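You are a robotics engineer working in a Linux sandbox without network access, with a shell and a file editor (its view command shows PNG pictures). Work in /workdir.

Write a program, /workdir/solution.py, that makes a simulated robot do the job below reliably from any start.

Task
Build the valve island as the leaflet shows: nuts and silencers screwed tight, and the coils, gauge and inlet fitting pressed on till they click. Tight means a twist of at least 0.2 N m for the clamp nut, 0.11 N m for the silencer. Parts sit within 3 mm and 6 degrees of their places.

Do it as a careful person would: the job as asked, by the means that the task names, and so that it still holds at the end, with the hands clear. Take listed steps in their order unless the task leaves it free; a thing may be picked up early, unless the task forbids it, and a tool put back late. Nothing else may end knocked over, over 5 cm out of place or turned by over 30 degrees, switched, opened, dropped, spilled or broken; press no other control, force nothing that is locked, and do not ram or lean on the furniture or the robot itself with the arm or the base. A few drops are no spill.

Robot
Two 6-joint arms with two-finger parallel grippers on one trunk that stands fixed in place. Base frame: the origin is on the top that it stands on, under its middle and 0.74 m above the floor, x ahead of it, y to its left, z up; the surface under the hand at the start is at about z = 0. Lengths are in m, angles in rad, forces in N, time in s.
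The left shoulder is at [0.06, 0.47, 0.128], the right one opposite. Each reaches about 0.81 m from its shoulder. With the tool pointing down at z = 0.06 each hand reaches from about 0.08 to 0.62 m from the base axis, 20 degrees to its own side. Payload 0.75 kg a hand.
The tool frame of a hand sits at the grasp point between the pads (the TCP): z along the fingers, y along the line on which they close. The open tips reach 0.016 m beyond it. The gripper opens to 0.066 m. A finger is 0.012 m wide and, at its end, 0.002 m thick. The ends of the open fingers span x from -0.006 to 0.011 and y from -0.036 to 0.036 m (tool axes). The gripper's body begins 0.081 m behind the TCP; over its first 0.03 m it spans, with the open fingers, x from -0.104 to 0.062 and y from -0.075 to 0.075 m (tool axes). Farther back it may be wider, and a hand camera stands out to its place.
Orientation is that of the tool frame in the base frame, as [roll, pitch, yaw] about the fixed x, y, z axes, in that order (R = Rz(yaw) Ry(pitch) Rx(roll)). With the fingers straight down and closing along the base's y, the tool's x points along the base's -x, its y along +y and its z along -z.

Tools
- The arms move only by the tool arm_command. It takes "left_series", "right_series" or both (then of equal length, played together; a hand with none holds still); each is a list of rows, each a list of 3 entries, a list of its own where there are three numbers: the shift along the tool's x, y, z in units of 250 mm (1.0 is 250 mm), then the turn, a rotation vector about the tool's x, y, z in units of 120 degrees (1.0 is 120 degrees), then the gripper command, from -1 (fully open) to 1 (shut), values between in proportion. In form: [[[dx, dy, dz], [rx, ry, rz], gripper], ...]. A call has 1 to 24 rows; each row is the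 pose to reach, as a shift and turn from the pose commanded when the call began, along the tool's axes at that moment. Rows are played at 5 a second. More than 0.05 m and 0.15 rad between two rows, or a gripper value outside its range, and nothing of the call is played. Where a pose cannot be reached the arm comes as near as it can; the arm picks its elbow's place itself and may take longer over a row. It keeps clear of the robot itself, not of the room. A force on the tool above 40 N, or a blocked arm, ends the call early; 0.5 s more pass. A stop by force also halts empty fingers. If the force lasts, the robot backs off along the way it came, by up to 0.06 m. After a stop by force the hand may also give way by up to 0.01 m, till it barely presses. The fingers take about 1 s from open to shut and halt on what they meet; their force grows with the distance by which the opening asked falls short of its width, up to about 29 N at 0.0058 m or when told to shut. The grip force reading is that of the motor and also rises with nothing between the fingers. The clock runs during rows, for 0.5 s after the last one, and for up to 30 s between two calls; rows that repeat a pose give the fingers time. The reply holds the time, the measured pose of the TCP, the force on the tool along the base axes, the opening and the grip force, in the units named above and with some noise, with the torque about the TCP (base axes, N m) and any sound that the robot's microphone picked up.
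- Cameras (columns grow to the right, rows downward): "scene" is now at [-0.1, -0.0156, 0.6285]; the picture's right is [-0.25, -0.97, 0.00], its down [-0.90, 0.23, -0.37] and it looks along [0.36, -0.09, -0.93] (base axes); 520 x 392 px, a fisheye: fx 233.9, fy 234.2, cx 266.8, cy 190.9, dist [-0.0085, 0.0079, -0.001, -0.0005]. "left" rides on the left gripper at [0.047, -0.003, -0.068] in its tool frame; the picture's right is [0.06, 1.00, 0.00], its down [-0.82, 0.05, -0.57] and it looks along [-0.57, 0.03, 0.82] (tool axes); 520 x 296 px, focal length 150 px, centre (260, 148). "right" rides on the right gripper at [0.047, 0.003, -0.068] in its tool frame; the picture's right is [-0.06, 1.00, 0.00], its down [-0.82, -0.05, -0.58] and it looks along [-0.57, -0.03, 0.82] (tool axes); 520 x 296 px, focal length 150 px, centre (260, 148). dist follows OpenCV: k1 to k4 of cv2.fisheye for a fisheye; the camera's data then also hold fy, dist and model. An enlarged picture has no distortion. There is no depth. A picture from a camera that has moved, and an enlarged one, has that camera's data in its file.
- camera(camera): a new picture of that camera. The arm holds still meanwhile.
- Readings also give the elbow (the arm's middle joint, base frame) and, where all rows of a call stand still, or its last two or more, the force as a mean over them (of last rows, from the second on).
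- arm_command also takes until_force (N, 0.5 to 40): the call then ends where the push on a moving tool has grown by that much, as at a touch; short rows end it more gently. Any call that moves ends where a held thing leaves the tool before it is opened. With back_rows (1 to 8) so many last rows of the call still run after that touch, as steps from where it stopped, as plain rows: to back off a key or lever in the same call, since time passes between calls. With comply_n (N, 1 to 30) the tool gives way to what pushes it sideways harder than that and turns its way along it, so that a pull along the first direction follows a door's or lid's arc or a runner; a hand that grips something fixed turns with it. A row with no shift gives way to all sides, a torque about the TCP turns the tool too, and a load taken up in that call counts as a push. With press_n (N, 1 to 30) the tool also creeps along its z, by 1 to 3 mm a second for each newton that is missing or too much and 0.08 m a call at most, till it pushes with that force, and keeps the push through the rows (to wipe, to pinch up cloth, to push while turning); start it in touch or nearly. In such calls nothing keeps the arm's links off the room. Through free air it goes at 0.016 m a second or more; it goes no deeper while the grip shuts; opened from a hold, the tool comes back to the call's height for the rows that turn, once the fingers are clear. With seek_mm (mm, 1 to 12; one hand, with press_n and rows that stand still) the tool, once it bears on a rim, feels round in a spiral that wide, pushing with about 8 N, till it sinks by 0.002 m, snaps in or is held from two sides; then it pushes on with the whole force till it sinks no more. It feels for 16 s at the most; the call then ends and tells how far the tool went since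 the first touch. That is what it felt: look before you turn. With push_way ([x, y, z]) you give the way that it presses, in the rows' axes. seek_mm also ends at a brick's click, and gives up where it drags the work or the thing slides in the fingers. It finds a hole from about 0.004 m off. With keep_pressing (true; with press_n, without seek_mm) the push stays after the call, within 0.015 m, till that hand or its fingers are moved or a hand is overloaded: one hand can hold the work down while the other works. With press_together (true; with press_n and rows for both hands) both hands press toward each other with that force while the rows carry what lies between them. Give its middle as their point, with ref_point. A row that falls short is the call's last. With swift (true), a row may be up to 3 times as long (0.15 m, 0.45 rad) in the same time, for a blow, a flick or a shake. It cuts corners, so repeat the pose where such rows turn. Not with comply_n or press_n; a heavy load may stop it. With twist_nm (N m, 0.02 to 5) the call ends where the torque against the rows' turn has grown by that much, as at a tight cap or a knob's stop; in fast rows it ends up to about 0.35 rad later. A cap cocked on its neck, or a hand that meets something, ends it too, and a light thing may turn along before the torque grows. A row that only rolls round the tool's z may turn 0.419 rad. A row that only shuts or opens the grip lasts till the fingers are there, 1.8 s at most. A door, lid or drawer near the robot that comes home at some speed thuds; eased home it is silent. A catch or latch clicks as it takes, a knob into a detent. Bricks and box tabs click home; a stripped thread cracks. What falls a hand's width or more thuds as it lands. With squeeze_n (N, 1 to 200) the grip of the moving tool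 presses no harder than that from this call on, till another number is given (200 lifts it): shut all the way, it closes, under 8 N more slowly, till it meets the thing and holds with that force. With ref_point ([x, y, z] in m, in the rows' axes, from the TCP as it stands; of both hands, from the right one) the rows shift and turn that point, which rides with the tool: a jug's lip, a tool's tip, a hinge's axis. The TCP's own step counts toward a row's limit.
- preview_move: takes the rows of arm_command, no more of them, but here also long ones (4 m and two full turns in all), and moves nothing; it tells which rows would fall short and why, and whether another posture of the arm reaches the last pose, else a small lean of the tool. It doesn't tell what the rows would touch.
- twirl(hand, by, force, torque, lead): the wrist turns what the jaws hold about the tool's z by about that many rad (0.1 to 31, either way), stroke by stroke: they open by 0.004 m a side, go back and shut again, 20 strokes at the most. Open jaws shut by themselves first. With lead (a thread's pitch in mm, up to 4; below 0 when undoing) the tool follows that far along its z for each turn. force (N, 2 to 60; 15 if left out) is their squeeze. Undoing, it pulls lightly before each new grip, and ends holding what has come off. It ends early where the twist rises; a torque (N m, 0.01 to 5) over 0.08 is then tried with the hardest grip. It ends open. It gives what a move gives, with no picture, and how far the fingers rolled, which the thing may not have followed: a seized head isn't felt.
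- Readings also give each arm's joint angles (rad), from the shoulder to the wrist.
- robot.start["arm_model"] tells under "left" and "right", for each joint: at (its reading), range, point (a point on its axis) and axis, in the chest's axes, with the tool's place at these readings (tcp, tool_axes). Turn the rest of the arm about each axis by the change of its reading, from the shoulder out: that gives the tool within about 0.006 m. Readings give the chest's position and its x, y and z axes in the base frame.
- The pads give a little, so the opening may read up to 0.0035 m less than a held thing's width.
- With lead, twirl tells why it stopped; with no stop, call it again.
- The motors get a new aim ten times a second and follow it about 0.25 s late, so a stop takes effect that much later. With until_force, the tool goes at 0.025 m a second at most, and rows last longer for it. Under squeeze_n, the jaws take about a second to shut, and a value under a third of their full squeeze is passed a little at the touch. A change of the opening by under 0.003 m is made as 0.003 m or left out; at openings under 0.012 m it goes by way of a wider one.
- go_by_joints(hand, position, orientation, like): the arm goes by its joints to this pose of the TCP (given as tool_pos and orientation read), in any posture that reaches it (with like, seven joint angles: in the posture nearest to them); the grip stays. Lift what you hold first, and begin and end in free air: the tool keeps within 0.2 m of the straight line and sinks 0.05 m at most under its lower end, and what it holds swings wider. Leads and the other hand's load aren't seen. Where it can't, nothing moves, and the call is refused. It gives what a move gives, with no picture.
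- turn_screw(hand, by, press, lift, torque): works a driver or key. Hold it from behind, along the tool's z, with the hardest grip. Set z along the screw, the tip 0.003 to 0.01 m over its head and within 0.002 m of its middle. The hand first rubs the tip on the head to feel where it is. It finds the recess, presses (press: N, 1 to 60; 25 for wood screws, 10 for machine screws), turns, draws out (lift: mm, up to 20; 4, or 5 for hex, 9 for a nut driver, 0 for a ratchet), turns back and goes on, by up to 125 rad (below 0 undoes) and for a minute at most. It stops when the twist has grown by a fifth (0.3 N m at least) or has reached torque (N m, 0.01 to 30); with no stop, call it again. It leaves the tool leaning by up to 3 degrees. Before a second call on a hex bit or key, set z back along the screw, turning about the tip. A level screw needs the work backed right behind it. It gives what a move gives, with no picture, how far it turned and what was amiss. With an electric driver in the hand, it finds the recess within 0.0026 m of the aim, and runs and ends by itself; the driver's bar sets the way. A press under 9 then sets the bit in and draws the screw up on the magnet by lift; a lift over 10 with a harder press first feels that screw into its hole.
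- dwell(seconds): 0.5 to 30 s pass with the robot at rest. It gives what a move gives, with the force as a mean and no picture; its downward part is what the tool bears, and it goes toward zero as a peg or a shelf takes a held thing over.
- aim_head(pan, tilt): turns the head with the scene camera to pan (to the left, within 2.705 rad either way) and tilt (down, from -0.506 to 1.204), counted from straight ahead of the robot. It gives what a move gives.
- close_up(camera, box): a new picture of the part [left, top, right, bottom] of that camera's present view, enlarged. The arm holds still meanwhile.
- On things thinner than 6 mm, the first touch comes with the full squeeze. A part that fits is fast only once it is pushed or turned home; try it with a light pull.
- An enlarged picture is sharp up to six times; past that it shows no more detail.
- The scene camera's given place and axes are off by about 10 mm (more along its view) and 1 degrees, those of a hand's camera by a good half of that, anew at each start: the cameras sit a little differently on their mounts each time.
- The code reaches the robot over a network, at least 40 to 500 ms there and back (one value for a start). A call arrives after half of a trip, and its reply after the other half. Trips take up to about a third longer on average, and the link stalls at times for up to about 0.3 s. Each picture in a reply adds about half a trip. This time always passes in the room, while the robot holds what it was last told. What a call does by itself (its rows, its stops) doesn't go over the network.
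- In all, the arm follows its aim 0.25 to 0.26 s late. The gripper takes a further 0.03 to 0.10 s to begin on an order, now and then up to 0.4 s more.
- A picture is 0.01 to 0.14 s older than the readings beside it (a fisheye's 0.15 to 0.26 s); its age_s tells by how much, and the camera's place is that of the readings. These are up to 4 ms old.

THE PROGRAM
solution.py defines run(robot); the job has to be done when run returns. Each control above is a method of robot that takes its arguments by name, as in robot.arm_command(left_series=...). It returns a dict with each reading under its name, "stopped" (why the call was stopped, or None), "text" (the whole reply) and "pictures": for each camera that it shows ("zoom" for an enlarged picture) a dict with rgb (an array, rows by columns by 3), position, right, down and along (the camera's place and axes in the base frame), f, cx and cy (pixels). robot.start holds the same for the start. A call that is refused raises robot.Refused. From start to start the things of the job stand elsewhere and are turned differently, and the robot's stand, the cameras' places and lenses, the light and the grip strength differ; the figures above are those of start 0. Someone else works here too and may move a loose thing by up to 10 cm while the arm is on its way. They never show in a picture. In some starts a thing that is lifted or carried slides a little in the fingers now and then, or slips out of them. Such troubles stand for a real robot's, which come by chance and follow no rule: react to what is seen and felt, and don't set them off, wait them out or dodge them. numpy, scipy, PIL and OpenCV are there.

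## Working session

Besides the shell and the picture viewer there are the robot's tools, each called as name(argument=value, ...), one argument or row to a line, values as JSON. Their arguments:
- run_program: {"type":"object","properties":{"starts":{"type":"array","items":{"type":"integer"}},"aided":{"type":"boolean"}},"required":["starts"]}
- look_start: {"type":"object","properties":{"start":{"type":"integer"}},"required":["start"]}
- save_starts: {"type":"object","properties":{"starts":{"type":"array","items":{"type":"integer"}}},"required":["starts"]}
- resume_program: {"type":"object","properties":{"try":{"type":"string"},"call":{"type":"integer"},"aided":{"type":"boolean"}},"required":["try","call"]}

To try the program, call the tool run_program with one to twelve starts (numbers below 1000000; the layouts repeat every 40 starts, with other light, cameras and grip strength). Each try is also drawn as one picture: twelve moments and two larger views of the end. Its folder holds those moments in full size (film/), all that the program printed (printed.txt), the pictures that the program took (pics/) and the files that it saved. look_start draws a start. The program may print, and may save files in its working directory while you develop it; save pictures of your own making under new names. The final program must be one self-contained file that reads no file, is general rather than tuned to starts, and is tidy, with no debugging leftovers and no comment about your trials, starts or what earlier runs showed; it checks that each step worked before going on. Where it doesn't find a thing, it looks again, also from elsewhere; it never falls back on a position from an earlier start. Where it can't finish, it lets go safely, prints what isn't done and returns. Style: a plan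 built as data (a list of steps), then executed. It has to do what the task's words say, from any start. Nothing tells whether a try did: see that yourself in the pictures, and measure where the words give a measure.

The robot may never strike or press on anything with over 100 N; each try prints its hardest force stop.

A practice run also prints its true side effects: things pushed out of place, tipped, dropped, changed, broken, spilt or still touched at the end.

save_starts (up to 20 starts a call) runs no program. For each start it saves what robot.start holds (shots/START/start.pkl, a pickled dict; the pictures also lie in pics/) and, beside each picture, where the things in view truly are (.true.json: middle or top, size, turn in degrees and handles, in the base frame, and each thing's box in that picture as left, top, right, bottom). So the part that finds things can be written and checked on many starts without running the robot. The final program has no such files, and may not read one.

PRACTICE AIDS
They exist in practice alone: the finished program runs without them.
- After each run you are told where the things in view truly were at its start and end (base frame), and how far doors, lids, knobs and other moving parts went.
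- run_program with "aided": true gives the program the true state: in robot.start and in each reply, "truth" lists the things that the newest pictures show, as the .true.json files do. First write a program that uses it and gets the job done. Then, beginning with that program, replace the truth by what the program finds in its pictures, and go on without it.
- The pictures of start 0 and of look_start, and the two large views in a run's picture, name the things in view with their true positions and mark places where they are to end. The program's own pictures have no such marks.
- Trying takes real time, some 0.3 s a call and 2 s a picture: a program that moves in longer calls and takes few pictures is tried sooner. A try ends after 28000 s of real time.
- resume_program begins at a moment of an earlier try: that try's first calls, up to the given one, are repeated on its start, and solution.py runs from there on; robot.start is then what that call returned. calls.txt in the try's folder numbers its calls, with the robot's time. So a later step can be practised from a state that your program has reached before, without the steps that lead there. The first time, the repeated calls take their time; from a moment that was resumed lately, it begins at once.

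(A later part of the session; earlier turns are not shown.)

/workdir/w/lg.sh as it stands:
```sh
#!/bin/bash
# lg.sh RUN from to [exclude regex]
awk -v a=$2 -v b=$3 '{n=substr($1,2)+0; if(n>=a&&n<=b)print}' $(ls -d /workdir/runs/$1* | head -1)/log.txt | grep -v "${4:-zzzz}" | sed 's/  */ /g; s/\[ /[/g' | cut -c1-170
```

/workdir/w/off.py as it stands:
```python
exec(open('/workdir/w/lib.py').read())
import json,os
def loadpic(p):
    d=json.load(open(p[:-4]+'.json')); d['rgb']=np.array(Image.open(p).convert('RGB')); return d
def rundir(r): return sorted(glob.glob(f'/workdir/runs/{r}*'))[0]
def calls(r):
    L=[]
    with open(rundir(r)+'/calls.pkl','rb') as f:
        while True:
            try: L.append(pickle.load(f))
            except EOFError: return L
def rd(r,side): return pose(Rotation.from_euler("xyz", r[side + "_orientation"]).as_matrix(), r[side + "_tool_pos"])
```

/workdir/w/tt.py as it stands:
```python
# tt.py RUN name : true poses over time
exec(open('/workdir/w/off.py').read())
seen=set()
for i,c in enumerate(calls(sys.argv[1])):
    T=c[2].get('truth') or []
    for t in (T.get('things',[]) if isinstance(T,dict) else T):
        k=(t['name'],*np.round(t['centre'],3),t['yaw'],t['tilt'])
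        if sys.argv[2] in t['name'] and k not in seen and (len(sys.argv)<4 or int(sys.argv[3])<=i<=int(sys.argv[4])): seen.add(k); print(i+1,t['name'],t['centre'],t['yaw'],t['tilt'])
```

```bash
cd /workdir; cat w/cl.py; python3 w/cl.py 034_start56 right 744 760 | cut -c1-250; cat w/sh.py; python3 w/sh.py 034_start56 3 0.7 . 744 761
```

```text
# cl.py RUN side from to [from to ...]
exec(open('/workdir/w/off.py').read())
L=calls(sys.argv[1]); side=sys.argv[2]; A=list(map(int,sys.argv[3:]))
for n in [k for a,b in zip(A[::2],A[1::2]) for k in range(a,b+1)]:
    c,a,r=L[n-1]; keys=('clock', 'left_', 'right_', 'chest', 'head')
    ex=' | '.join(l for l in r['text'].split('\n') if l.strip() and not l.startswith(keys) and 'joints allow' not in l)
    s=a.get(side+'_series')
    print(n,c[:7],len(s) if s else '',np.round(np.multiply(r.get(side+'_tool_pos',[0]),1e3),1),r.get(side+'_opening'),np.round(r.get(side+'_joint angles',[0]),2),r.get(side+'_ft_force'),ex[:230].replace("the arm would meet the robot's body","BODY"))
744 arm_com 6 [239.5 -60.4 102.6] 0.0176 [ 1.19  0.35  0.    1.52 -0.08  1.26 -0.34] [2.5, 9.4, -2.8] 
745 close_u  [0.] None [0] None 1.13 times; it has an f, cx and cy of its own
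746 close_u  [0.] None [0] None 4.87 times; it has an f, cx and cy of its own
747 arm_com 6 [238.9 -60.1  98.3] 0.0176 [ 1.2   0.35  0.    1.54 -0.09  1.24 -0.34] [1.9, 3.5, 1.0] 
748 arm_com 4 [238.9 -60.1  94.2] 0.0176 [ 1.2   0.35  0.    1.54 -0.09  1.24 -0.33] [0.7, 2.6, 2.7] 
749 arm_com 3 [238.9 -60.3  93.7] 0.0176 [ 1.2   0.35  0.    1.54 -0.09  1.23 -0.34] [-0.9, 0.8, 13.1] 
750 arm_com 2 [238.9 -60.3  93.7] 0.0176 [ 1.2   0.35  0.    1.54 -0.09  1.23 -0.34] [-0.8, 1.5, 8.7] 
751 close_u  [0.] None [0] None 1.04 times; it has an f, cx and cy of its own
752 close_u  [0.] None [0] None 4.88 times; it has an f, cx and cy of its own
753 arm_com 23 [239.2 -60.6  98.4] 0.0176 [ 1.18  0.36  0.    1.52 -0.06  1.26 -0.35] [-0.7, -1.0, -4.6] 
754 close_u  [0.] None [0] None 1.13 times; it has an f, cx and cy of its own
755 close_u  [0.] None [0] None 4.84 times; it has an f, cx and cy of its own
756 arm_com 7 [235.6 -57.6 125.7] 0.0176 [ 1.19  0.34  0.    1.45 -0.06  1.36 -0.33] [1.8, 10.2, -20.1] 
757 arm_com 24 [168.  -17.6 133. ] 0.0279 [ 1.35  0.4   0.    1.34 -0.02  1.41  1.23] [-0.3, 7.4, -4.9] stops so far: 1 | stopped in row 23 (right hand): the arm was blocked; the commanded pose is now the measured one
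758 arm_com 1 [175.5 -20.5 132.5] 0.0304 [ 1.33  0.4   0.    1.34 -0.03  1.42  1.28] [0.7, 4.5, 2.1] stops so far: 1
759 arm_com 8 [182.7 -25.6 183.2] 0.0304 [ 1.32  0.38  0.    1.19 -0.04  1.6   1.34] [0.2, -0.4, -3.3] stops so far: 1
760 arm_com 1 [182.5 -25.5 183.9] 0.066 [ 1.32  0.38  0.    1.19 -0.04  1.6   1.34] [0.4, 1.2, -3.0] stops so far: 1
import sys,glob,re,os
from PIL import Image
# sh.py RUNPREFIX cols scale regex [from to]
run=sorted(glob.glob(f'/workdir/runs/{sys.argv[1]}*'))[0]; cols=int(sys.argv[2]); sc=float(sys.argv[3])
fs=[f for f in sorted(glob.glob(run+'/dbg/*.jpg')) if re.search(sys.argv[4],os.path.basename(f)) and (len(sys.argv)<6 or int(sys.argv[5])<=int(os.path.basename(f)[:4])<=int(sys.argv[6]))][:24]
if os.path.exists('/workdir/w/c.png'): os.remove('/workdir/w/c.png')
ims=[Image.open(f) for f in fs]; ims=[i.resize((int(i.width*sc),int(i.height*sc)),Image.LANCZOS) for i in ims]
w=max(i.width for i in ims); h=max(i.height for i in ims); W=Image.new('RGB',(w*cols,h*((len(ims)+cols-1)//cols)))
for k,i in enumerate(ims): W.paste(i,((k%cols)*w,(k//cols)*h))
W.save('/workdir/w/c.png'); print(len(ims))
4
```

```bash
cd /workdir; cat src/60_arm.py
```

```text
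# ---------------------------------------------------------------- the robot

FULL_OPENING = 0.066
STICTION = np.array([3.0, 13.0, 6.5, 3.5, 4.0, 3.5]) * 1e-3      # how far a joint trails its aim, rad
LEAD_SHARE = np.array([0.85, 0.9, 0.8, 0.85, 0.3, 0.8])
ERROR_SPREAD = np.r_[[0.05] * 6, [0.015] * 3, [0.005] * 3, [0.012] * 3]  # joint offsets, sag, camera mount


class Setback(Exception):
    """A move or a check went wrong; the step can be tried again."""


TROUBLES = (Setback, ValueError, ArithmeticError, cv2.error)    # the last three come of pictures that make no sense


class Link:
    """The robot's controls and its latest readings."""

    def __init__(self, robot):
        self.robot = robot
        self.readings = dict(robot.start)
        self.clicked = False    # the last push fit that was heard clicked home, and did not pop out
        self.gains = {name: colour_gains(picture["rgb"]) for name, picture in robot.start["pictures"].items()}

    def call(self, control, **arguments):
        try:
            reply = getattr(self.robot, control)(**arguments)
        except self.robot.Refused as refusal:
            raise Setback(f"{control} was refused: {refusal}") from refusal
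        self.readings.update(reply)
        for sound in re.findall("snap|click|pop", str(reply.get("heard"))):
            self.clicked = sound != "pop"
        DEV.call(control, arguments, reply)  #dev
        return reply

    def picture(self, camera, box=None):
        if box is None:
            return self.call("camera", camera=camera)["pictures"][camera]
        return self.call("close_up", camera=camera, box=[float(v) for v in box])["pictures"]["zoom"]


@dataclass
class Sighting:
    """A known thing as a hand's camera saw it, kept to learn the arm's errors from."""
    joints: np.ndarray      # None for the hand's own fingers
    seen: np.ndarray        # the thing's pose in the camera's frame
    pivot: np.ndarray
    weight: np.ndarray


class Arm:
    """One arm with its hand and camera. Poses that go in and out are true ones, not the motors' readings."""

    def __init__(self, link, side):
        self.link, self.side, self.shoulder = link, side, SHOULDERS[side]
        self.errors = np.zeros(len(ERROR_SPREAD))
        self.sightings = []
        self.grip = FULL_OPENING
        self.aim = self.read = self.reading()
        self.slack = np.zeros(6)
        self.drift = np.eye(4)      # how far off its camera last saw the manifold
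        self.lens = link.robot.start["pictures"][side]
        self.mounts = [inv(self.read) @ camera_pose(self.lens)]
        self.stated_mount = self.mounts[0]
        self.fresh = False

    def reading(self):
        r = self.link.readings
        return pose(Rotation.from_euler("xyz", r[self.side + "_orientation"]).as_matrix(), r[self.side + "_tool_pos"])

    @property
    def opening(self):
        return self.link.readings[self.side + "_opening"]

    @property
    def force(self):
        return np.array(self.link.readings[self.side + "_ft_force"])

    @property
    def twist(self):
        """The torque with which the hand turns what it holds clockwise."""
        return -float(np.dot(self.link.readings[self.side + "_wrist_torque"], self.read[:3, 2]))

    @property
    def joints(self):
        return self.joints_of(self.read)

    def joints_of(self, T):
        wrist = T[:3, 3] - HAND * T[:3, 2] - self.shoulder
        excess = max(0.0, norm(wrist) - (UPPER + FORE - 1e-5))
        return inverse(self.shoulder, shift(*(-excess * unit(wrist))) @ T)

    def deviation(self, q, errors=None):
        """By how much the joints truly stand off their readings."""
        e = self.errors if errors is None else errors
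        pitch = q[..., 1] + q[..., 2] - np.pi / 2
        result = e[:6] + 0 * q
        result[..., 1] += e[6] * (np.sin(q[..., 1] + ELBOW_SET) - 0.6)
        result[..., 3] += e[7] * np.sin(q[..., 3]) * np.sin(q[..., 4])
        result[..., 4] += e[8] * np.cos(pitch + q[..., 4])
        return result

    def tool_at(self, q, errors=None):
        return forward(self.shoulder, q + self.deviation(q, errors))

    @property
    def tool(self):
        return self.tool_at(self.joints)

    def mount(self, errors=None):
        return self.stated_mount @ twist((self.errors if errors is None else errors)[9:])

    def solve(self, T):
        """The joint readings at which the tool truly has this pose, or these poses."""
        q = inverse(self.shoulder, T)
        return q - self.deviation(q - self.errors[:6])

    def effort(self, T):
        """How awkward it is to hold these poses; infinite where the arm cannot."""
        q = self.solve(T)
        room = np.minimum(q - JOINT_LOW, JOINT_HIGH - q)
        bend = q[..., 2] + min(self.errors[2], 0)
        fine = (room > 0.07).all(-1) & (bend > 0.5) & (q[..., 4] > 0.35) & (np.abs(q[..., 0]) < 2.3) & (np.abs(q[..., 3]) < 1.5)
        return np.where(fine, 2 * ramp(bend, 1.0, 0.4) + ramp(room.min(-1), 0.3, 0) + 0.1 * np.abs(q[..., 5]), np.inf)

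    # -- moving

    def rows(self, aims, opening):
        grip = float(np.clip(1 - 2 * opening / FULL_OPENING, -1, 1))
        steps = [untwist(inv(self.aim) @ T) for T in aims]
        return {self.side + "_series": [[(s[:3] / 0.25).tolist(), (s[3:] / (120 * DEG)).tolist(), grip] for s in steps]}

    def play(self, aims, **options):
        """Sends poses as the motors count them; returns the last reply."""
        for first in range(0, len(aims), 24):
            batch = aims[first:first + 24]
            reply = self.link.call("arm_command", **self.rows(batch, self.grip), **options)
            self.aim, self.read, self.fresh = batch[-1], self.reading(), True
            if reply["stopped"] or "press_n" in options or "out of reach" in reply["text"]:
                self.resume()
                break
        return reply

    def outward(self, T):
        """The level direction from the shoulder to a pose, and the distance."""
        way = (T[:3, 3] - self.shoulder) * (1, 1, 0)
        return unit(way), norm(way)

    def over(self, T, height):
        """A pose on the way down to another; close to the arm's own foot that way slants in from outside."""
        way, radius = self.outward(T)
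        return shift(*(EZ * height + way * 0.6 * max(height - 0.022, 0) * ramp(radius, 0.17, 0.14))) @ T

    def may_descend(self, T, height, opening):
        """Asks the robot whether its own body lets the hand come down from a height to a pose."""
        stops = self.solve(np.array([self.over(T, z) for z in (height + 0.02, height, 0.022, -2 * MM)]))
        if np.isnan(stops).any():
            return False
        stops = [*np.linspace(self.joints, stops[0], 6)[1:], *(stops[1:] + np.sign(np.diff(stops, axis=0)) * STICTION)]
        text = self.link.call("preview_move", **self.rows([forward(self.shoulder, q) for q in stops], opening))["text"]
        short = re.search(r"short: rows? ([^(]*)", text)
        return not short or max(map(int, re.findall(r"\d+", short[1])), default=0) <= len(stops) - 3

    def resume(self):
        """Takes up the pose in which a stop or one of the robot's own routines has left the arm."""
        self.aim = self.read = self.reading()
        self.slack = np.zeros(6)

    def between(self, stops, pace):
        """Rows that lead through joint angles at a share of the top speed, and slow down at the end."""
        aims, start = [], self.joints_of(self.aim)
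        for end in stops:
            probes = [forward(self.shoulder, start + (end - start) * t) for t in np.linspace(0, 1, 5)]
            longest = np.max([gap(a, b) for a, b in zip(probes, probes[1:])], 0) * 4
            count = int(max(longest[0] / 0.046, longest[1] / 0.138, np.abs(end - start).max() / 0.16) / pace) + 1
            shares = np.arange(1, count + 1) / count
            if end is stops[-1] and longest[0] / count > 5 * MM:
                shares = np.r_[shares[:-1], 1 - 0.4 / count, 1 - 0.12 / count, 1]
            aims += [forward(self.shoulder, start + (end - start) * t) for t in shares]
            start = end
        return aims

    def run(self, stops, pace=1.0, hold=0, free=True, **options):
        """Goes through joint readings, with the aim led by as much as the joints will trail."""
        led, before, lead = [], self.joints, self.slack
        for q in stops:
            change, before = q - before, q
            lead = np.where(np.abs(change) > 4e-4, np.sign(change) * STICTION * LEAD_SHARE, lead)
            led.append(q + lead)
        aims = self.between(led, pace)
        reply = self.play(aims + aims[-1:] * hold, **options)
        if reply["stopped"] and free:
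            raise Setback(f"the {self.side} arm was stopped: {reply['stopped']}")
        if free:
            far = (np.abs(change) > 3 * STICTION) & (np.arange(6) != 4) & (self.aim is aims[-1])
            lag = np.clip(self.joints_of(self.aim) - self.joints, -STICTION, STICTION)
            self.slack = np.where(far, np.sign(change) * STICTION, lag)
            self.aim = forward(self.shoulder, self.joints + self.slack)
        return reply

    def straight(self, start, end):
        """Joint readings along a straight line of the tool; the first step is short, to take up the slack."""
        distance, angle = gap(start, end)
        count = int(max(distance / 0.035, angle / 0.3)) + 1
        shares = np.arange(1, count + 1) / count
        turn = rotvec(start[:3, :3].T @ end[:3, :3])
        stops = [self.solve(pose(start[:3, :3] @ rot(turn * t), start[:3, 3] + (end - start)[:3, 3] * t))
                 for t in (np.r_[1.5 * MM / distance, shares] if distance > 4 * MM else shares)]
        if np.isnan(stops).any():
            raise Setback(f"the {self.side} arm cannot reach there")
        return stops

    def line(self, T, pace=0.5, **options):
        reply = self.run(self.straight(self.tool, T), pace, **options)
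        if "robot's body" in reply["text"] and not reply["stopped"]:
            aside = shift(*(4 * MM * self.outward(T)[0]))
            reply = self.run(self.straight(aside @ self.tool, aside @ T), pace, **options)
        return reply

    def settle(self, T, point=(0, 0, 0), across=0.4 * MM, along=1.0 * MM, yaw=0.5 * DEG, tries=5):
        """Brings a point that rides with the tool to where it is at pose T; the light joints do the fine work."""
        for attempt in range(tries + 1):
            q, tool = self.joints, self.tool
            lever = tool[:3, :3] @ point
            error = np.r_[apply(T, point) - apply(tool, point), rotvec(T[:3, :3] @ tool[:3, :3].T)]
            coarse = abs(error[2]) > along or norm(error[3:5]) > 1.0 * DEG
            if attempt == tries or not coarse and norm(error[:2]) < across and abs(error[5]) < yaw:
                return error
            J = forward(self.shoulder, q + self.deviation(q), True)[1]
            J[:3] += np.cross(J[3:].T, lever).T
            weights = 1 / np.array([0.1 * MM, 0.1 * MM, 0.3 * MM if coarse else 1.0, 0.5 * DEG, 0.5 * DEG, 0.1 * DEG])
            used = np.array([True, coarse, coarse, True, True, True])
            step = np.zeros(6)
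            step[used] = np.linalg.lstsq(J[:, used] * weights[:, None], error * weights, rcond=None)[0]
            self.run([q + step], pace=0.1, hold=3)

    def set_grip(self, opening, rows=1):
        self.grip = min(opening, FULL_OPENING)
        return self.play([self.aim] * rows)

    # -- seeing

    def look(self, around=None):
        """A picture with the camera's true pose; enlarged to the given points, if any."""
        box = None
        if around is not None:
            wide = View.of(self.lens, np.ones(3), self.tool @ self.mount())
            uv = np.clip(wide.project(around), 0, wide.size)
            size = np.clip((np.ptp(uv, axis=0) / wide.size).max() * 1.1, 0.17, 1) * wide.size
            corner = np.clip((uv.min(0) + uv.max(0) - size) / 2, 0, wide.size - size)
            box = (*corner, *(corner + size))
        picture = self.link.picture(self.side, box)
        if self.fresh and len(self.mounts) < 30:
            self.mounts.append(inv(self.read) @ camera_pose(picture))
            self.stated_mount = self.mounts[0] @ twist(np.median([untwist(inv(self.mounts[0]) @ M) for M in self.mounts], 0))
        self.read, self.fresh = camera_pose(picture) @ inv(self.stated_mount), False
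        return View.of(picture, self.link.gains[self.side], self.tool @ self.mount())

    def pieces(self):
        """The hand and the links as convex pieces."""
        _, _, elbow, wrist = forward(self.shoulder, self.joints, True)
        return ([apply(self.tool, corners) for corners in hand_pieces(self.opening)]
                + [np.vstack([ball(end, 0.04), ball(elbow, 0.04)]) for end in (self.shoulder, wrist)])

    def fingers(self, view):
        """The fingers as pieces that hide things in one of this hand's pictures."""
        return moved_solids(finger_solids(self.opening), view.T @ inv(self.mount()))

    def note(self, view, fit, pivot, of_fingers=False):
        """Keeps a good fit of the manifold or of the fingers for the next calibration."""
        floor = np.array([0.25 * MM] * 3 + [0.1 * DEG] * 3) * (1 if of_fingers else 1.6)
        spread = np.linalg.inv(fit.information + np.diag(1 / LOOSE ** 2)) + np.diag(floor ** 2)
        weight = np.linalg.cholesky(np.linalg.inv(spread)).T
        self.sightings.append(Sighting(None if of_fingers else self.joints, inv(view.T) @ fit.T, pivot, weight))

    def misfits(self, errors, manifold):
        result, mount = [errors / ERROR_SPREAD], self.mount(errors)
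        for s in self.sightings:
            known = np.eye(4) if s.joints is None else manifold
            T = (np.eye(4) if s.joints is None else self.tool_at(s.joints, errors)) @ mount @ s.seen
            turn = cv2.Rodrigues(T[:3, :3] @ known[:3, :3].T)[0].ravel()
            result.append(s.weight @ np.r_[apply(T, s.pivot) - apply(known, s.pivot), turn])
        return np.concatenate(result)

    def study_fingers(self, view):
        """Learns from the fingertips in a picture how the camera truly sits on the hand."""
        view, shape, tips = view.at(self.mount()), finger_edges(self.opening), EZ * 0.012
        shape.skin = table_of(np.array(mirrored([[0.004, self.opening / 2 + 0.004, 0]]))[:, 0], unit(EX - EZ), 1, BLACK)
        fit = locate([view], shape, tips, [shift(*(view.eye - tips) * k) for k in (-0.1, -0.05, 0, 0.05, 0.1)],
                     0.014, 1.2 * MM, [0.01] * 3 + [0.8 * DEG] * 3, finest=0.8, level=unit(view.eye - tips))
        DEV.show("fingers", view, shape, fit)  #dev
        if fit.edges > 0.55:
            self.note(view, fit, tips, of_fingers=True)


def calibrate(arms, manifold):
    """Fits the arms' errors and the manifold's place to all sightings; returns the manifold's pose."""
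    n = len(ERROR_SPREAD)

    def placed(x):
        return pose(rot(EZ * x[-1]) @ manifold[:3, :3], manifold[:3, 3] + x[-4:-1])

    def misfits(x):
        level = (manifold[2, 3] + x[-2] - MANIFOLD_TOP * MM) / (0.5 * MM)
        return np.concatenate([arm.misfits(x[k * n:k * n + n], placed(x)) for k, arm in enumerate(arms)]
                              + [[level], x[-4:] / (0.015, 0.015, 1, 0.02)])

    start = np.concatenate([arm.errors for arm in arms] + [np.zeros(4)])
    x = least_squares(misfits, start, x_scale=0.01, loss="soft_l1", f_scale=2, max_nfev=15).x
    for k, arm in enumerate(arms):
        arm.errors = x[k * n:k * n + n]
    DEV.say("calibrated", *[np.r_[a.errors[:9] / DEG, a.errors[9:12] / MM, a.errors[12:] / DEG] for a in arms], DEV.mmdeg(placed(x)), "rms", misfits(x).std())  #dev
    return placed(x)
```

View /workdir/w/c.png

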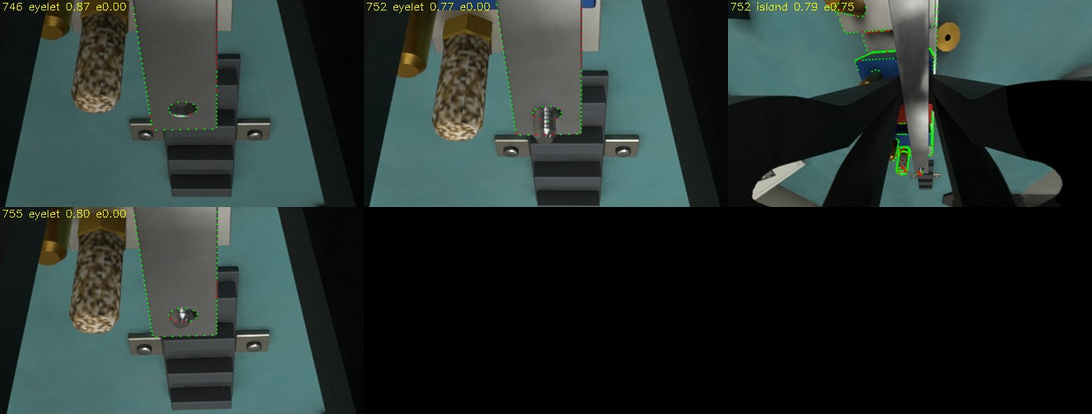

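```bash
cd /workdir; for r in 034_start33 034_start35 034_start39; do echo == $r; grep -n "STEP 10\|STEP 11" runs/$r/log.txt; done; bash w/lg.sh 034_start33 530 600 "eyelet\|island\|part \|held" | cut -c1-150;  bash w/lg.sh 034_start35 985 1050 "eyelet\|island\|part \|held" | cut -c1-150
```

```text
== 034_start33
388:[494 838s] STEP 10 clamp bar
460:[584 991s] STEP 11 clamp nut
== 034_start35
441:[968 1290s] STEP 10 clamp bar
506:[1047 1443s] STEP 11 clamp nut
== 034_start39
419:[651 948s] STEP 10 clamp bar
603:[888 1383s] STEP 11 clamp nut
[530 905s] lowered 2.49 [0.19 -0.69 21.47 -0.06 0.52 -0.06] [0.1 2. 7.4]
[530 905s] swayed [True True] [0.19 -0.69 21.47 -0.06 0.52 -0.06] [0.1 2. 7.4]
[532 905s] ends [-2.31 -0.59] [-0.83 -0.45 21.55 -0.09 -0.54 -0.17] TRUE [237 -1 98] y-90 t0
[536 920s] lowered 1.61 [-1.03 0.41 21.83 -0.37 1.06 -0.29] [3.1 -8.7 0.2]
[537 921s] lowered 3.41 [-1.03 0.51 21.83 -0.37 1.06 -0.29] [-0.7 0.4 6.6]
[537 921s] swayed [True True] [-1.03 0.51 21.83 -0.37 1.06 -0.29] [-0.7 0.4 6.6]
[539 921s] ends [-2.2 -0.27] [-2.01 0.6 21.77 -0.65 -0.6 -0.4 ] TRUE [236 -2 98] y-90 t0
[543 936s] lowered 0.02 [0.77 0.4 16.51 0.04 -0.16 -0.15] [-1.4 5.7 -2.9]
[543 936s] swayed [True True] [0.77 0.4 16.51 0.04 -0.16 -0.15] [-1.4 5.7 -2.9]
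[545 936s] ends [-6.88 -6.01] [-0.26 0.21 16.56 0.09 -0.27 -0.08] TRUE [237 -1 93] y-90 t0
[546 938s] lowered -0.27 [0.75 0.32 11.81 0.18 -0.12 -0.34] [-1.7 2.8 -2.5]
[547 940s] lowered 0.84 [0.62 0.03 8.37 0.18 -0.24 -0.21] [-1. 2. 0.9]
[548 941s] lowered 2.64 [0.44 0.23 5.66 0.07 -0.19 -0.15] [-2. 4.5 7.3]
[549 942s] lowered 2.23 [0.44 0.23 5.56 0.07 -0.19 -0.15] [-2. 3. 5.7]
[551 942s] off [-0.34 -0.5 6.05 -0.16 -0.51 -0.02]
[553 950s] swayed [False False] [0.76 0.24 12.47 0.46 -0.49 -0.29] [0.3 0.4 -6.9]
[555 950s] ends [-11.1 -9.54] [-0.5 0.48 12.68 0.62 -0.49 -0.27] TRUE [236 -1 89] y-90 t1
[555 950s] SETBACK the clamp bar does not go down to its seat
[556 952s] hop clamp bar left cost 5.62 legs 1 slant 19.6 checked 5 [337.58 56.26 0.12 0.04 -0.06 78.75] -> [236.08 -1.8 70.03 0. 0. 90.07]
[559 954s] off [0.71 -0.06 40.05 -0.23 -0.22 0.08]
[564 963s] settled 4 [0.22 -0.08 27.42 0.17 0.06 0.44]
[566 963s] off [-0.42 -0.18 27.54 -0.3 0.2 0.49]
[567 965s] settled 1 [0.18 0.87 27.6 0.01 0.41 -0.15]
[570 976s] lowered -0.56 [1.2 0.74 15.91 0.3 -0.17 0.37] [-0.4 1.3 -2. ]
[570 976s] swayed [True True] [1.2 0.74 15.91 0.3 -0.17 0.37] [-0.4 1.3 -2. ]
[572 976s] ends [-7.46 -6.64] [0.19 0.81 15.94 0.34 -0.25 0.36] TRUE [236 0 93] y-90 t1
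[573 978s] lowered 0.57 [0.75 0.93 12.17 0.44 -0.34 0.28] [0.6 0.9 1. ]
[574 979s] lowered -0.11 [1.05 1. 7.2 0.42 -0.23 0.32] [0.4 -0.1 0.7]
[575 980s] lowered 0.29 [0.8 0.67 3.28 0.24 -0.25 0.28] [0.5 0.4 0.9]
[576 982s] lowered -0.8 [0.69 0.81 0.09 0.21 -0.48 0.31] [-2.6 7. -0.4]
[577 983s] lowered 0.06 [0.82 0.84 -1.32 0.41 -0.3 0.25] [0.2 1.1 2.7]
[578 984s] lowered 2.26 [0.85 0.69 -1.44 0.24 -0.31 0.25] [-0.8 3. 5.5]
[580 984s] off [-0.25 0.04 -1.15 1. -0.6 0.18]
[584 991s] seated clamp bar 0.73 [0.26 0.13 -1.2 0.58 -0.75 179.97] [0.73 0.64 0.64 0.63 0.57 0.51 0.52]
[584 991s] RESULT clamp bar [0.3 0.08 -1.2 0.48 0.37 -0.03] TRUE [236 -1 75] y-90 t0
[584 991s] saved real 970 cpu 68
[584 991s] STEP 11 clamp nut
[584 991s] hop clamp nut left cost 2.13 legs 1 slant 0.0 checked 23 [199.74 115.06 0.02 0.08 0.13 8.66] -> [235.97 90.2 80.03 0. 0. 60.07]
[588 998s] neighbours 1 0.48 633.12 [0.21 -0.61 -2.18] [-0.31 -1.33 -0.43]
[588 998s] hop clamp nut left cost 1.16 legs 1 slant 0.0 checked 3 [198.27 114.91 0.07 -0.42 -0.26 6.55] -> [235.97 90.2 80.03 0. 0. 60.07]
[591 1004s] at grasp [-0.15 -0.78 -1.25 -0.14 -0.05 0.03] [-0.1 -2.1 2.5]
[592 1005s] at grasp [1.03 0.28 0.22 -0.19 0.06 0.19] [-0.5 -1.3 2.6]
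[593 1006s] gripped 23.1 25.1 33.2
[595 1010s] off [1.74 0.88 30.2 0.54 0.41 -0. ]
[600 1019s] settled 4 [-1.56 -0.12 18.05 -0.21 0.49 0.25]
[988 1335s] off [0.98 1.45 35.88 -0.52 -1.73 -0.4 ]
[991 1342s] settled 2 [0.5 0.12 28.29 -0.26 -0.18 0.12]
[993 1342s] off [0.87 -0.14 28.19 -0.03 -0.16 0.15]
[997 1351s] settled 4 [0.59 -1.13 27.36 -0.09 0.26 0.07]
[1001 1365s] lowered -0.32 [0.43 0.75 20.52 0.07 0.49 -0.11] [-1.5 0.7 -3.1]
[1002 1366s] lowered 1.76 [0.45 1.02 20.39 0.13 0.43 -0.3 ] [1.6 -5.8 -0.5]
[1003 1368s] lowered 3.14 [0.44 0.88 19.61 0.02 0.49 -0.27] [1. -4.1 -0.4]
[1003 1368s] swayed [True True] [0.44 0.88 19.61 0.02 0.49 -0.27] [1. -4.1 -0.4]
[1005 1368s] ends [-3.19 -4.29] [0.7 0.76 19.26 0.08 0.34 -0.19] TRUE [236 -99 96] y90 t1
[1006 1371s] lowered 4.25 [0.31 0.99 18.12 0.08 0.43 -0.18] [0.4 -3.5 -0.4]
[1007 1372s] lowered 2.21 [0.31 0.99 17.92 0.08 0.43 -0.18] [0.7 -1.6 -2.4]
[1008 1373s] lowered 3.92 [0.12 0.79 17.22 0.08 0.43 -0.19] [1.6 -2.3 -0.4]
[1010 1373s] off [0.57 0.27 16.88 0.44 0.23 -0.15]
[1012 1381s] lowered 2.4 [0.12 0.91 18.9 -0.1 0.02 -0.31] [-0.3 -1.7 -1.9]
[1012 1381s] swayed [False False] [0.12 0.91 18.9 -0.1 0.02 -0.31] [-0.3 -1.7 -1.9]
[1014 1381s] ends [-4.28 -4.6 ] [0.71 0.29 18.56 -0.28 0.1 -0.29] TRUE [236 -99 95] y90 t1
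[1014 1381s] SETBACK the clamp bar does not go down to its seat
[1015 1385s] hop clamp bar left cost 6.07 legs 1 slant 16.34 checked 5 [380.17 94.84 3.95 -3.31 -0.12 174.31] -> [244.1 -96.64 70.01 0. 0. 90.72]
[1019 1389s] off [0.16 -0.29 43.8 -0.48 0.16 -0.01]
[1020 1393s] settled 0 [-0.14 0.16 29.38 -0.02 0.11 0.02]
[1022 1393s] off [0.25 -0.63 28.61 -0.11 -0.14 -0.02]
[1023 1397s] settled 1 [-0.3 0.5 25.95 0.24 -0.22 0.29]
[1027 1410s] lowered 2.09 [-1.28 -0.71 18.66 -0.18 0.8 0.26] [3.1 -9.4 -0.3]
[1027 1410s] swayed [True True] [-1.28 -0.71 18.66 -0.18 0.8 0.26] [3.1 -9.4 -0.3]
[1029 1410s] ends [-2.8 -6.17] [-0.89 -1.03 18.52 -0.12 1.05 0.35] TRUE [238 -101 95] y91 t2
[1032 1422s] lowered -4.29 [-0.6 0.57 12.24 0.14 0.5 0.18] [3.9 -11.8 -1.3]
[1032 1422s] swayed [True False] [-0.6 0.57 12.24 0.14 0.5 0.18] [3.9 -11.8 -1.3]
[1034 1422s] ends [-9.58 -11.58] [-0.07 -0.09 12.42 -0.14 0.62 0.18] TRUE [236 -100 89] y90 t2
[1035 1426s] lowered -0.24 [-0.57 0.27 7.56 -0.26 0.93 0.13] [0.2 -2.4 -0.7]
[1036 1428s] lowered 1.26 [-0.79 -0.2 4.39 -0.37 1.04 -0.07] [1. -2.1 -0.4]
[1037 1430s] lowered -1.33 [-1.22 0.28 1.03 -0.37 1.21 -0.02] [3.8 -9.4 -0.8]
[1038 1431s] lowered 0.65 [-0.95 0.32 0.97 -0.37 1.33 -0.14] [3.4 -10.1 -0.3]
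[1039 1433s] lowered 2.14 [-1.19 -0.42 0.41 -0.76 1.43 -0.08] [0.2 1.9 2.9]
[1040 1435s] lowered 2.71 [-1.24 0.09 -1.13 -0.64 1.32 -0.34] [-2.3 5.4 1. ]
[1041 1436s] lowered 4.68 [-1.37 -0.06 -1.2 -0.37 1.44 -0.2 ] [0. 2.4 9.4]
[1043 1436s] off [-0.85 -0.44 -1.48 -0.49 -0.88 -0.12]
[1047 1443s] seated clamp bar 0.81 [0.13 0.57 -2.55 1.64 -0.55 179.75] [0.81 0.81 0.78 0.69 0.6 0.56 0.5 ]
[1047 1443s] RESULT clamp bar [0.23 0.54 -2.55 0.35 1.04 -0.25] TRUE [237 -101 75] y90 t0
[1047 1443s] saved real 1341 cpu 88
[1047 1443s] STEP 11 clamp nut
[1047 1443s] hop clamp nut left cost 0.23 legs 1 slant 0.0 checked 2 [161.79 29.42 0.02 0.15 0.02 4.4 ] -> [242.94 -4.64 80.01 0. 0. 120.72]
```

```bash
cd /workdir; bash w/lg.sh 034_start39 690 890 "eyelet\|island\|part \|held\|settled\|swayed" | cut -c1-130
```

```text
[691 1035s] lowered 2.08 [0.03 -0.33 21.02 -0.26 -0.85 0.02] [4.5 7.3 -1.2]
[692 1037s] lowered 4.36 [-0.03 -0.27 20.98 -0.32 -1.02 0. ] [-0.1 -2.4 7. ]
[694 1037s] ends [-1.99 -2.61] [-0.12 -1.77 20.72 -0.39 0.19 -0.19] TRUE [288 1 98] y-91 t0
[698 1052s] lowered 1.91 [0.04 0.13 20.91 -0.22 -1.07 -0.33] [4.6 8.1 -1.8]
[699 1054s] lowered 3.89 [0.03 0.13 20.49 -0.55 -1.07 -0.04] [-3.7 -7.1 1.9]
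[701 1054s] ends [-2.89 -2.66] [-0.15 -1.35 20.24 -1.15 -0.07 -0.11] TRUE [287 1 98] y-91 t1
[705 1069s] lowered 2.12 [0.35 -0.23 20.92 -0.01 -0.74 0.2 ] [1.6 2.1 6. ]
[707 1069s] ends [-1.84 -2.74] [0.29 -1.6 20.73 -0.12 0.28 0.14] TRUE [288 1 98] y-90 t1
[711 1084s] lowered 1.18 [-0.51 1.27 20. -0.11 -0.57 0.23] [4.5 7.6 -3.7]
[712 1086s] lowered 0.13 [-1.26 1.41 16.61 -0.27 -0.38 0.05] [-1.5 -3. -2. ]
[714 1086s] ends [-5.9 -7.14] [-1.67 0.24 16.47 -0.45 0.39 0.05] TRUE [286 -1 94] y-90 t0
[715 1088s] lowered 3.08 [0.25 1.12 15.2 -0.64 -0. 0.27] [-0.4 -0.1 0.3]
[716 1090s] lowered 4.17 [0.32 0.72 11.76 -0.7 0.11 0.47] [-1.3 0.5 1.2]
[717 1091s] lowered 0.53 [-0.14 0.61 10.11 -0.66 -0. 0.54] [0.4 0.8 -0.8]
[718 1092s] lowered 1.36 [-0.08 0.66 8.8 -0.67 -0.23 0.53] [-0.6 1.9 -0.7]
[719 1093s] lowered 3.47 [0.31 0.51 8.69 -0.83 -0.22 0.53] [-1.8 -1.8 -0.7]
[720 1094s] lowered 3.69 [0.04 0.65 6.73 -0.9 -0.34 0.55] [0.1 0.6 0.7]
[722 1094s] off [-0.09 -0.17 7.26 -0.14 -0.4 0.22]
[726 1102s] ends [-7.02 -7.65] [-0.33 -0.69 15.67 -0.32 0.2 0.53] TRUE [287 0 93] y-90 t0
[726 1102s] SETBACK the clamp bar does not go down to its seat
[727 1105s] hop clamp bar right cost 5.62 legs 1 slant 19.48 checked 5 [391.76 35.79 0.47 -0.07 0.36 101.67] -> [287.57 0.32 70.04
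[730 1106s] off [-0.26 -0.06 43.87 -0.83 -0.3 -0.16]
[735 1111s] off [-0.26 -0.75 29.57 -0.08 -0.24 0.32]
[739 1126s] lowered -0.26 [-0.13 0.33 16.28 0.05 -0.47 -0.15] [-0.3 1.3 1.6]
[741 1126s] ends [-9.23 -3.79] [-0.26 -0.99 16.5 -0.23 -1.69 -0.09] TRUE [287 0 95] y-91 t2
[742 1128s] lowered 1.41 [0.49 0.83 13.57 -0.04 -2.15 -0.23] [0.6 1. 1.5]
[743 1129s] lowered 3.69 [0.69 0.57 11.35 -0.31 -2.14 -0.1 ] [0.3 -1.2 10.9]
[744 1131s] lowered 2.41 [0.71 0.49 11.44 -0.06 -2.55 -0.13] [-0.5 -1.2 10.2]
[746 1131s] off [0.39 -0.46 13.15 1.26 -4.05 -0.68]
[750 1138s] ends [-11.08 -5.82] [-0.2 0.1 14.55 0.31 -1.64 0.01] TRUE [286 0 93] y-90 t2
[750 1138s] SETBACK the clamp bar does not go down to its seat
[752 1141s] hop clamp bar right cost 9.42 legs 2 slant 14.4 checked 10 [391.76 35.79 0.47 -0.07 0.36 101.67] -> [150. -80. -0. -0.
[758 1154s] lowered 0.43 [-1.37 1.38 8.36 0.1 0.38 -0.05] [0.2 5.4 -5.3]
[759 1156s] lowered 1.57 [-2.89 -0.1 7.04 0.06 0.78 0.27] [0.6 1.7 -0.7]
[760 1157s] lowered 1.79 [-2.88 0.67 4.94 0.28 0.77 -0.03] [-0.9 -0.3 -1.4]
[761 1159s] lowered 1.33 [-3.19 0.44 2.15 0.18 0.77 -0.06] [-0.7 0.4 -1. ]
[762 1160s] lowered 1.76 [-2.7 0.13 0.34 0.17 0.48 -0.06] [-1.1 -1.3 -1.6]
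[763 1161s] lowered 2.49 [-2.7 0.24 -1.26 0.17 0.48 -0.07] [1.5 4.6 6. ]
[765 1166s] hop clamp bar right cost 0.17 legs 1 slant 0.0 checked 2 [150. -80. -0. -0. -0. -90.] -> [287.57 0.32 70.04 0. 0. -89.
[771 1170s] neighbours 1 0.0 0.0 [0. 0. 0.] [0. 0. 0.]
[771 1170s] hop clamp bar right cost 0.18 legs 1 slant 0.0 checked 2 [150.49 -76.54 0.81 0.28 0.42 -90.01] -> [287.57 0.32 70.04 0
[773 1175s] at grasp [-0.67 0.05 -1.64 0.17 -0.18 -0.12] [0.4 0.1 12.2]
[774 1177s] gripped 17.5 18.0 33.4
[779 1184s] off [1.3 -0.12 40.96 0.7 -0.75 0.01]
[785 1192s] off [2.58 -0.56 30.25 0.14 -0.41 -0.04]
[792 1212s] lowered 2.24 [-1.78 -0.05 23.03 0.26 0.95 -0.25] [6.5 11.1 -0.3]
[793 1214s] lowered 4.64 [0. 1.59 23.35 0.55 1.06 -0.15] [3.2 5.5 -2.3]
[795 1214s] ends [-0.54 0.12] [1.64 2.24 22.81 0.91 -0.21 -0.29] TRUE [289 -3 99] y90 t0
[799 1230s] lowered 2.22 [-0.76 1.8 23.23 0.62 1.11 -0.22] [5.4 10.7 -0.1]
[800 1232s] lowered 4.44 [-0.58 1.73 23.25 0.74 1.22 -0.23] [2.8 5.5 5.9]
[802 1232s] ends [-0.46 0.12] [1.05 1.6 22.84 0.26 -0.18 -0.19] TRUE [288 -3 98] y90 t0
[806 1247s] lowered 2.54 [2. 0.99 23.59 0.42 0.99 -0.39] [5.4 10.2 -1.2]
[807 1249s] lowered 4.57 [0.28 1.13 23.4 0.77 1.15 -0.53] [-3.9 -8.1 -2.3]
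[809 1249s] ends [-0.48 0.28] [1.98 1.37 22.92 0.93 -0.24 -0.46] TRUE [288 -4 98] y90 t0
[813 1265s] lowered 2.34 [-0.37 0.37 23.53 0.42 0.58 -0.21] [1.9 2.7 4.5]
[814 1266s] lowered 4.58 [-0.81 0.4 23.47 0.48 0.75 -0.22] [1.3 3.4 6.4]
[816 1266s] ends [-0.45 0.39] [0.73 0.51 22.98 0.06 -0.26 -0.22] TRUE [287 -3 98] y90 t0
[820 1269s] off [3.51 1.65 40.29 0.14 -0.01 -0.15]
[825 1276s] off [2.11 0.64 27.77 0.13 -0.02 0.15]
[833 1297s] lowered 2.35 [-1.51 2.5 23.44 0.83 1.33 0.01] [5.8 9.7 2.5]
[834 1299s] lowered 4.6 [-1.64 2.54 23.46 0.95 1.44 -0.01] [1.2 1.1 7.8]
[836 1299s] ends [-0.07 -0.19] [0.02 2.79 22.87 0.87 0.04 0.14] TRUE [289 -1 98] y90 t0
[841 1312s] ends [-8.5 -7.33] [-0.38 0.08 15.08 0.26 -0.36 0.26] TRUE [286 -1 91] y90 t1
[842 1314s] lowered 0.18 [-1.95 -0.04 11.25 0.37 -0.24 0.06] [1.1 2.1 0.9]
[843 1316s] lowered 2.91 [-1.88 0.08 9.98 0.37 -0.12 0.06] [-0.1 2.8 -0.7]
[844 1317s] lowered 3.85 [-1.98 -0.02 6.97 0.39 0.22 0.26] [-0.5 1. 4.7]
[845 1319s] lowered 2.17 [-1.94 -0.1 7.02 0.39 0.45 0.19] [2.7 8.1 0.8]
[846 1321s] lowered 4.33 [-1.97 0.02 7.05 0.45 0.57 0.24] [-3.4 -4.8 5.1]
[848 1321s] off [-0.55 0.33 6.55 -0.33 0.29 0.15]
[852 1328s] ends [-9.87 -9.07] [-0.6 -0.35 13.53 0.02 -0.25 0.16] TRUE [286 -1 89] y90 t1
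[852 1328s] SETBACK the clamp bar does not go down to its seat
[853 1331s] hop clamp bar right cost 5.74 legs 1 slant 7.9 checked 5 [150.49 -76.54 0.81 0.28 0.42 -90.01] -> [287.57 0.32 70.04 0
[858 1334s] off [2.08 1.98 39.97 -0.53 -0.34 -0.4 ]
[863 1340s] off [1.74 -0.18 29.31 -0.07 0.1 -0.18]
[870 1360s] lowered 1.81 [-2.13 0.51 22.12 0.33 0.75 -0.15] [5.2 8.2 -2.7]
[871 1362s] lowered 2.32 [-1.52 0.35 20.72 0.22 0.7 -0.03] [4.6 9.5 -2.2]
[872 1363s] lowered 2.02 [-1.69 -0.02 18.56 0.51 0.98 -0.15] [5.5 11.4 -2.6]
[874 1363s] ends [-3.38 -6.45] [-0.09 -0.03 18.09 1.01 0.96 -0.18] TRUE [286 -1 94] y90 t1
[875 1366s] lowered 0.61 [-2.09 -0.9 13.73 1.17 1.25 -0.01] [1.2 3.6 0.1]
[876 1368s] lowered 1.76 [-1.89 -1.25 9.92 1.12 1.59 -0.14] [2.3 5.2 0.1]
[877 1369s] lowered 4.6 [-1.82 0.15 7.75 1.13 1.71 -0.04] [-0.2 0.7 0.5]
[878 1371s] lowered -1.1 [-2.07 -0.79 4.39 1.13 1.87 -0.18] [4.2 10.4 -4.7]
[879 1372s] lowered 0.99 [-2.1 -0.91 4.22 1.14 1.99 -0.07] [4. 11.2 -3.5]
[880 1374s] lowered 1.98 [-2.02 -0.06 2.94 1.36 2.1 0.06] [-0.7 0.9 -1.9]
[881 1375s] lowered 3.17 [-2.03 -0.34 1.85 1.37 2.16 -0.01] [0.6 2.6 1.4]
[882 1376s] lowered 4.28 [-2.81 -0.31 0.72 1.37 2.44 0.04] [1.5 2.6 6. ]
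[884 1376s] off [-1.07 0.11 -0.12 1.02 0.56 0.04]
[888 1383s] seated clamp bar 0.85 [-0.09 -0.06 -1.13 0.24 0.31 0.16] [0.85 0.81 0.81 0.77 0.76 0.55 0.54]
[888 1383s] RESULT clamp bar [-0.07 -0.08 -1.13 0.24 0.31 0.16] TRUE [286 0 75] y90 t0
[888 1383s] saved real 1308 cpu 97
[888 1383s] STEP 11 clamp nut
[888 1383s] hop clamp nut left cost 0.36 legs 1 slant 0.0 checked 4 [204.63 76.23 0.04 0.31 0.08 20.44] -> [287.56 92.32 80.04 0. 
```

```bash
cd /workdir; grep -n "STEP 19" runs/034_start33/log.txt; bash w/lg.sh 034_start33 1130 1330 "island\|settled" | cut -c1-150
```

```text
793:[1094 1655s] STEP 19 inlet fitting
[1141 1671s] hop inlet fitting right cost 12.65 legs 2 slant 60.0 checked 123 [305.64 -223.15 7.32 -94.74 20.56 -64.67] -> [130. -90. -0. 0. 0. -89.66
[1143 1679s] at grasp [-0.62 0.34 -2.29 -0.15 -0.39 -0.15] [1.5 1.8 8.4]
[1144 1680s] at grasp [-0.57 0.26 -2.27 -0.09 -0.34 -0.05] [-2.1 -1.6 6.3]
[1145 1681s] gripped 13.9 14.0 33.3
[1148 1689s] held 0.61 [0.88 -0.57 -1.8 ] [4.92 -2.11 2.82]
[1150 1693s] lowered -1.09 [1.4 1.14 4.07 0.34 -0.28 -0.21] [1.2 -4.3 1.2]
[1151 1694s] lowered -1.58 [1.6 0.41 1.35 0.35 -0.31 -0.2 ] [0.5 -3.5 2.6]
[1152 1695s] lowered -0.35 [0.98 0.77 0.35 0.47 -0.29 -0.12] [-0.1 -6.4 5.3]
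[1153 1696s] lowered 1.78 [0.5 0.89 0.26 0.53 -0.18 -0.02] [0.6 -5.3 6.1]
[1155 1700s] hop inlet fitting right cost 0.3 legs 1 slant 0.0 checked 21 [130. -90. -0. 0. 0. -89.66] -> [231.24 -139.81 21.03 0. 0. 120.07]
[1157 1705s] part inlet fitting 0.78 [-2.18 0.35 -0.82] low -0.82
[1157 1705s] hop inlet fitting right cost 0.3 legs 1 slant 0.0 checked 5 [127.81 -89.64 0. -0.02 0.04 -90.72] -> [231.24 -139.81 21.03 0. 0. 120.07]
[1159 1710s] at grasp [0.23 -0.93 0.66 0.38 0.43 0.04] [0.9 0.8 3. ]
[1160 1711s] gripped 13.4 14.0 33.4
[1164 1720s] held 0.75 [-0.48 -0.45 -1.65] [0.57 1.25 23.38]
[1164 1720s] hop inlet fitting right cost 0.69 legs 1 slant 0.79 checked 7 [127.81 -89.64 0. -0.02 0.04 -90.72] -> [231.24 -139.81 21.03 0. 0. -59.93]
[1168 1733s] held 0.77 [-0.46 -0.34 0.9 ] [-0.24 -0.58 -22.87]
[1168 1733s] hop inlet fitting right cost 0.27 legs 1 slant 0.17 checked 7 [127.81 -89.64 0. -0.02 0.04 -90.72] -> [231.24 -139.81 21.03 0. 0. 120.07]
[1171 1743s] held 0.84 [0.31 0.06 -0.54] [-0.09 -0.28 -0.49]
[1172 1743s] off [0.35 -0.07 31.85 0.09 0.49 1.04]
[1174 1746s] held 0.8 [-0.31 -0.04 0.55] [0.14 0.4 0.86]
[1175 1746s] off [-0.97 0.37 17.42 0.05 -0.14 -1.01]
[1180 1755s] lowered -0.18 [-1.02 1. 11.3 -0.43 -0.13 -0.26] [-0.5 -0.8 7.4]
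[1181 1756s] lowered 1.84 [-1.01 1. 11.2 -0.43 -0.13 -0.43] [0.4 0.5 13.1]
[1182 1772s] > arm_command {'press_n': 8, 'seek_mm': 4} the right tool went since the first touch: [0.0004, -0.0032, -0.0104]
[1183 1774s] > arm_command {'until_force': 1} stopped in row 3 (right hand): the force on the tool changed by as much as was asked
[1183 1774s] pushed 1 [0.2, 1.1, 0.4] [232.03 -144.38 53.05]
[1183 1774s] FELT [-3.96 1.86 0.81 -1.32 -0.31 -0.95]
[1184 1775s] lowered 2.17 [-0.07 -0.15 0.71 -1.42 -0.25 -0.95] [-0.3 0.6 10.5]
[1185 1775s] held 0.88 [7.29 -1.03 -1.54] [8.77 -31.15 -30.48]
[1186 1775s] off [-9.4 4.95 6.27 14.68 27.61 -1.35]
[1186 1775s] SETBACK the inlet fitting does not go down to its seat
[1214 1778s] hop inlet fitting right cost 10.51 legs 2 slant 31.79 checked 267 [127.81 -89.64 0. -0.02 0.04 -90.72] -> [130. -90. -0. 0. 0. 59.27]
[1218 1796s] held 0.89 [0.35 -1.61 -0.44] [-14.72 0.11 22.62]
[1246 1796s] hop inlet fitting right cost 10.43 legs 2 slant 31.69 checked 223 [127.81 -89.64 0. -0.02 0.04 -90.72] -> [130. -90. -0. 0. 0. 32.29]
[1249 1805s] held 0.9 [-0.21 -0.03 -0.17] [-3.79 -0.82 3.75]
[1251 1808s] lowered -0.24 [-0.01 -0.47 4.6 -0.08 0.14 -0.48] [0.5 1.9 2.6]
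[1252 1809s] lowered -0.29 [0. -0.58 2.38 -0.08 0.15 -0.47] [-1.2 0.5 2.9]
[1253 1810s] lowered -0.23 [0.12 -0.53 0.27 -0.07 0.15 -0.47] [-0.9 0.6 2.5]
[1254 1811s] lowered 0.12 [-0.01 -0.67 -1.55 -0.07 0.16 -0.4 ] [0.4 1. 1.8]
[1255 1812s] lowered 1.69 [0.51 -0.32 -2.11 -0.06 -0.07 -0.4 ] [-1. -1.2 5.4]
[1257 1816s] hop inlet fitting right cost 0.65 legs 1 slant 0.0 checked 186 [130. -90. -0. 0. 0. 32.29] -> [231.24 -139.81 21.03 0. 0. 60.07]
[1260 1824s] part inlet fitting 0.78 [21.12 5.75 -10.45] low -1.19
```

```bash
cd /workdir; python3 w/sh.py 034_start33 4 0.75 "held|island" 1164 1250; python3 w/tt.py 034_start33 "inlet" 1140 1920 | cut -c1-120 | head -60
```

```text
10
1917 inlet fitting [0.125, -0.086, 0.017] -117.0 0
```

View /workdir/w/c.png

```text
The path /workdir/w/c.png does not exist. Please provide a valid path.
```

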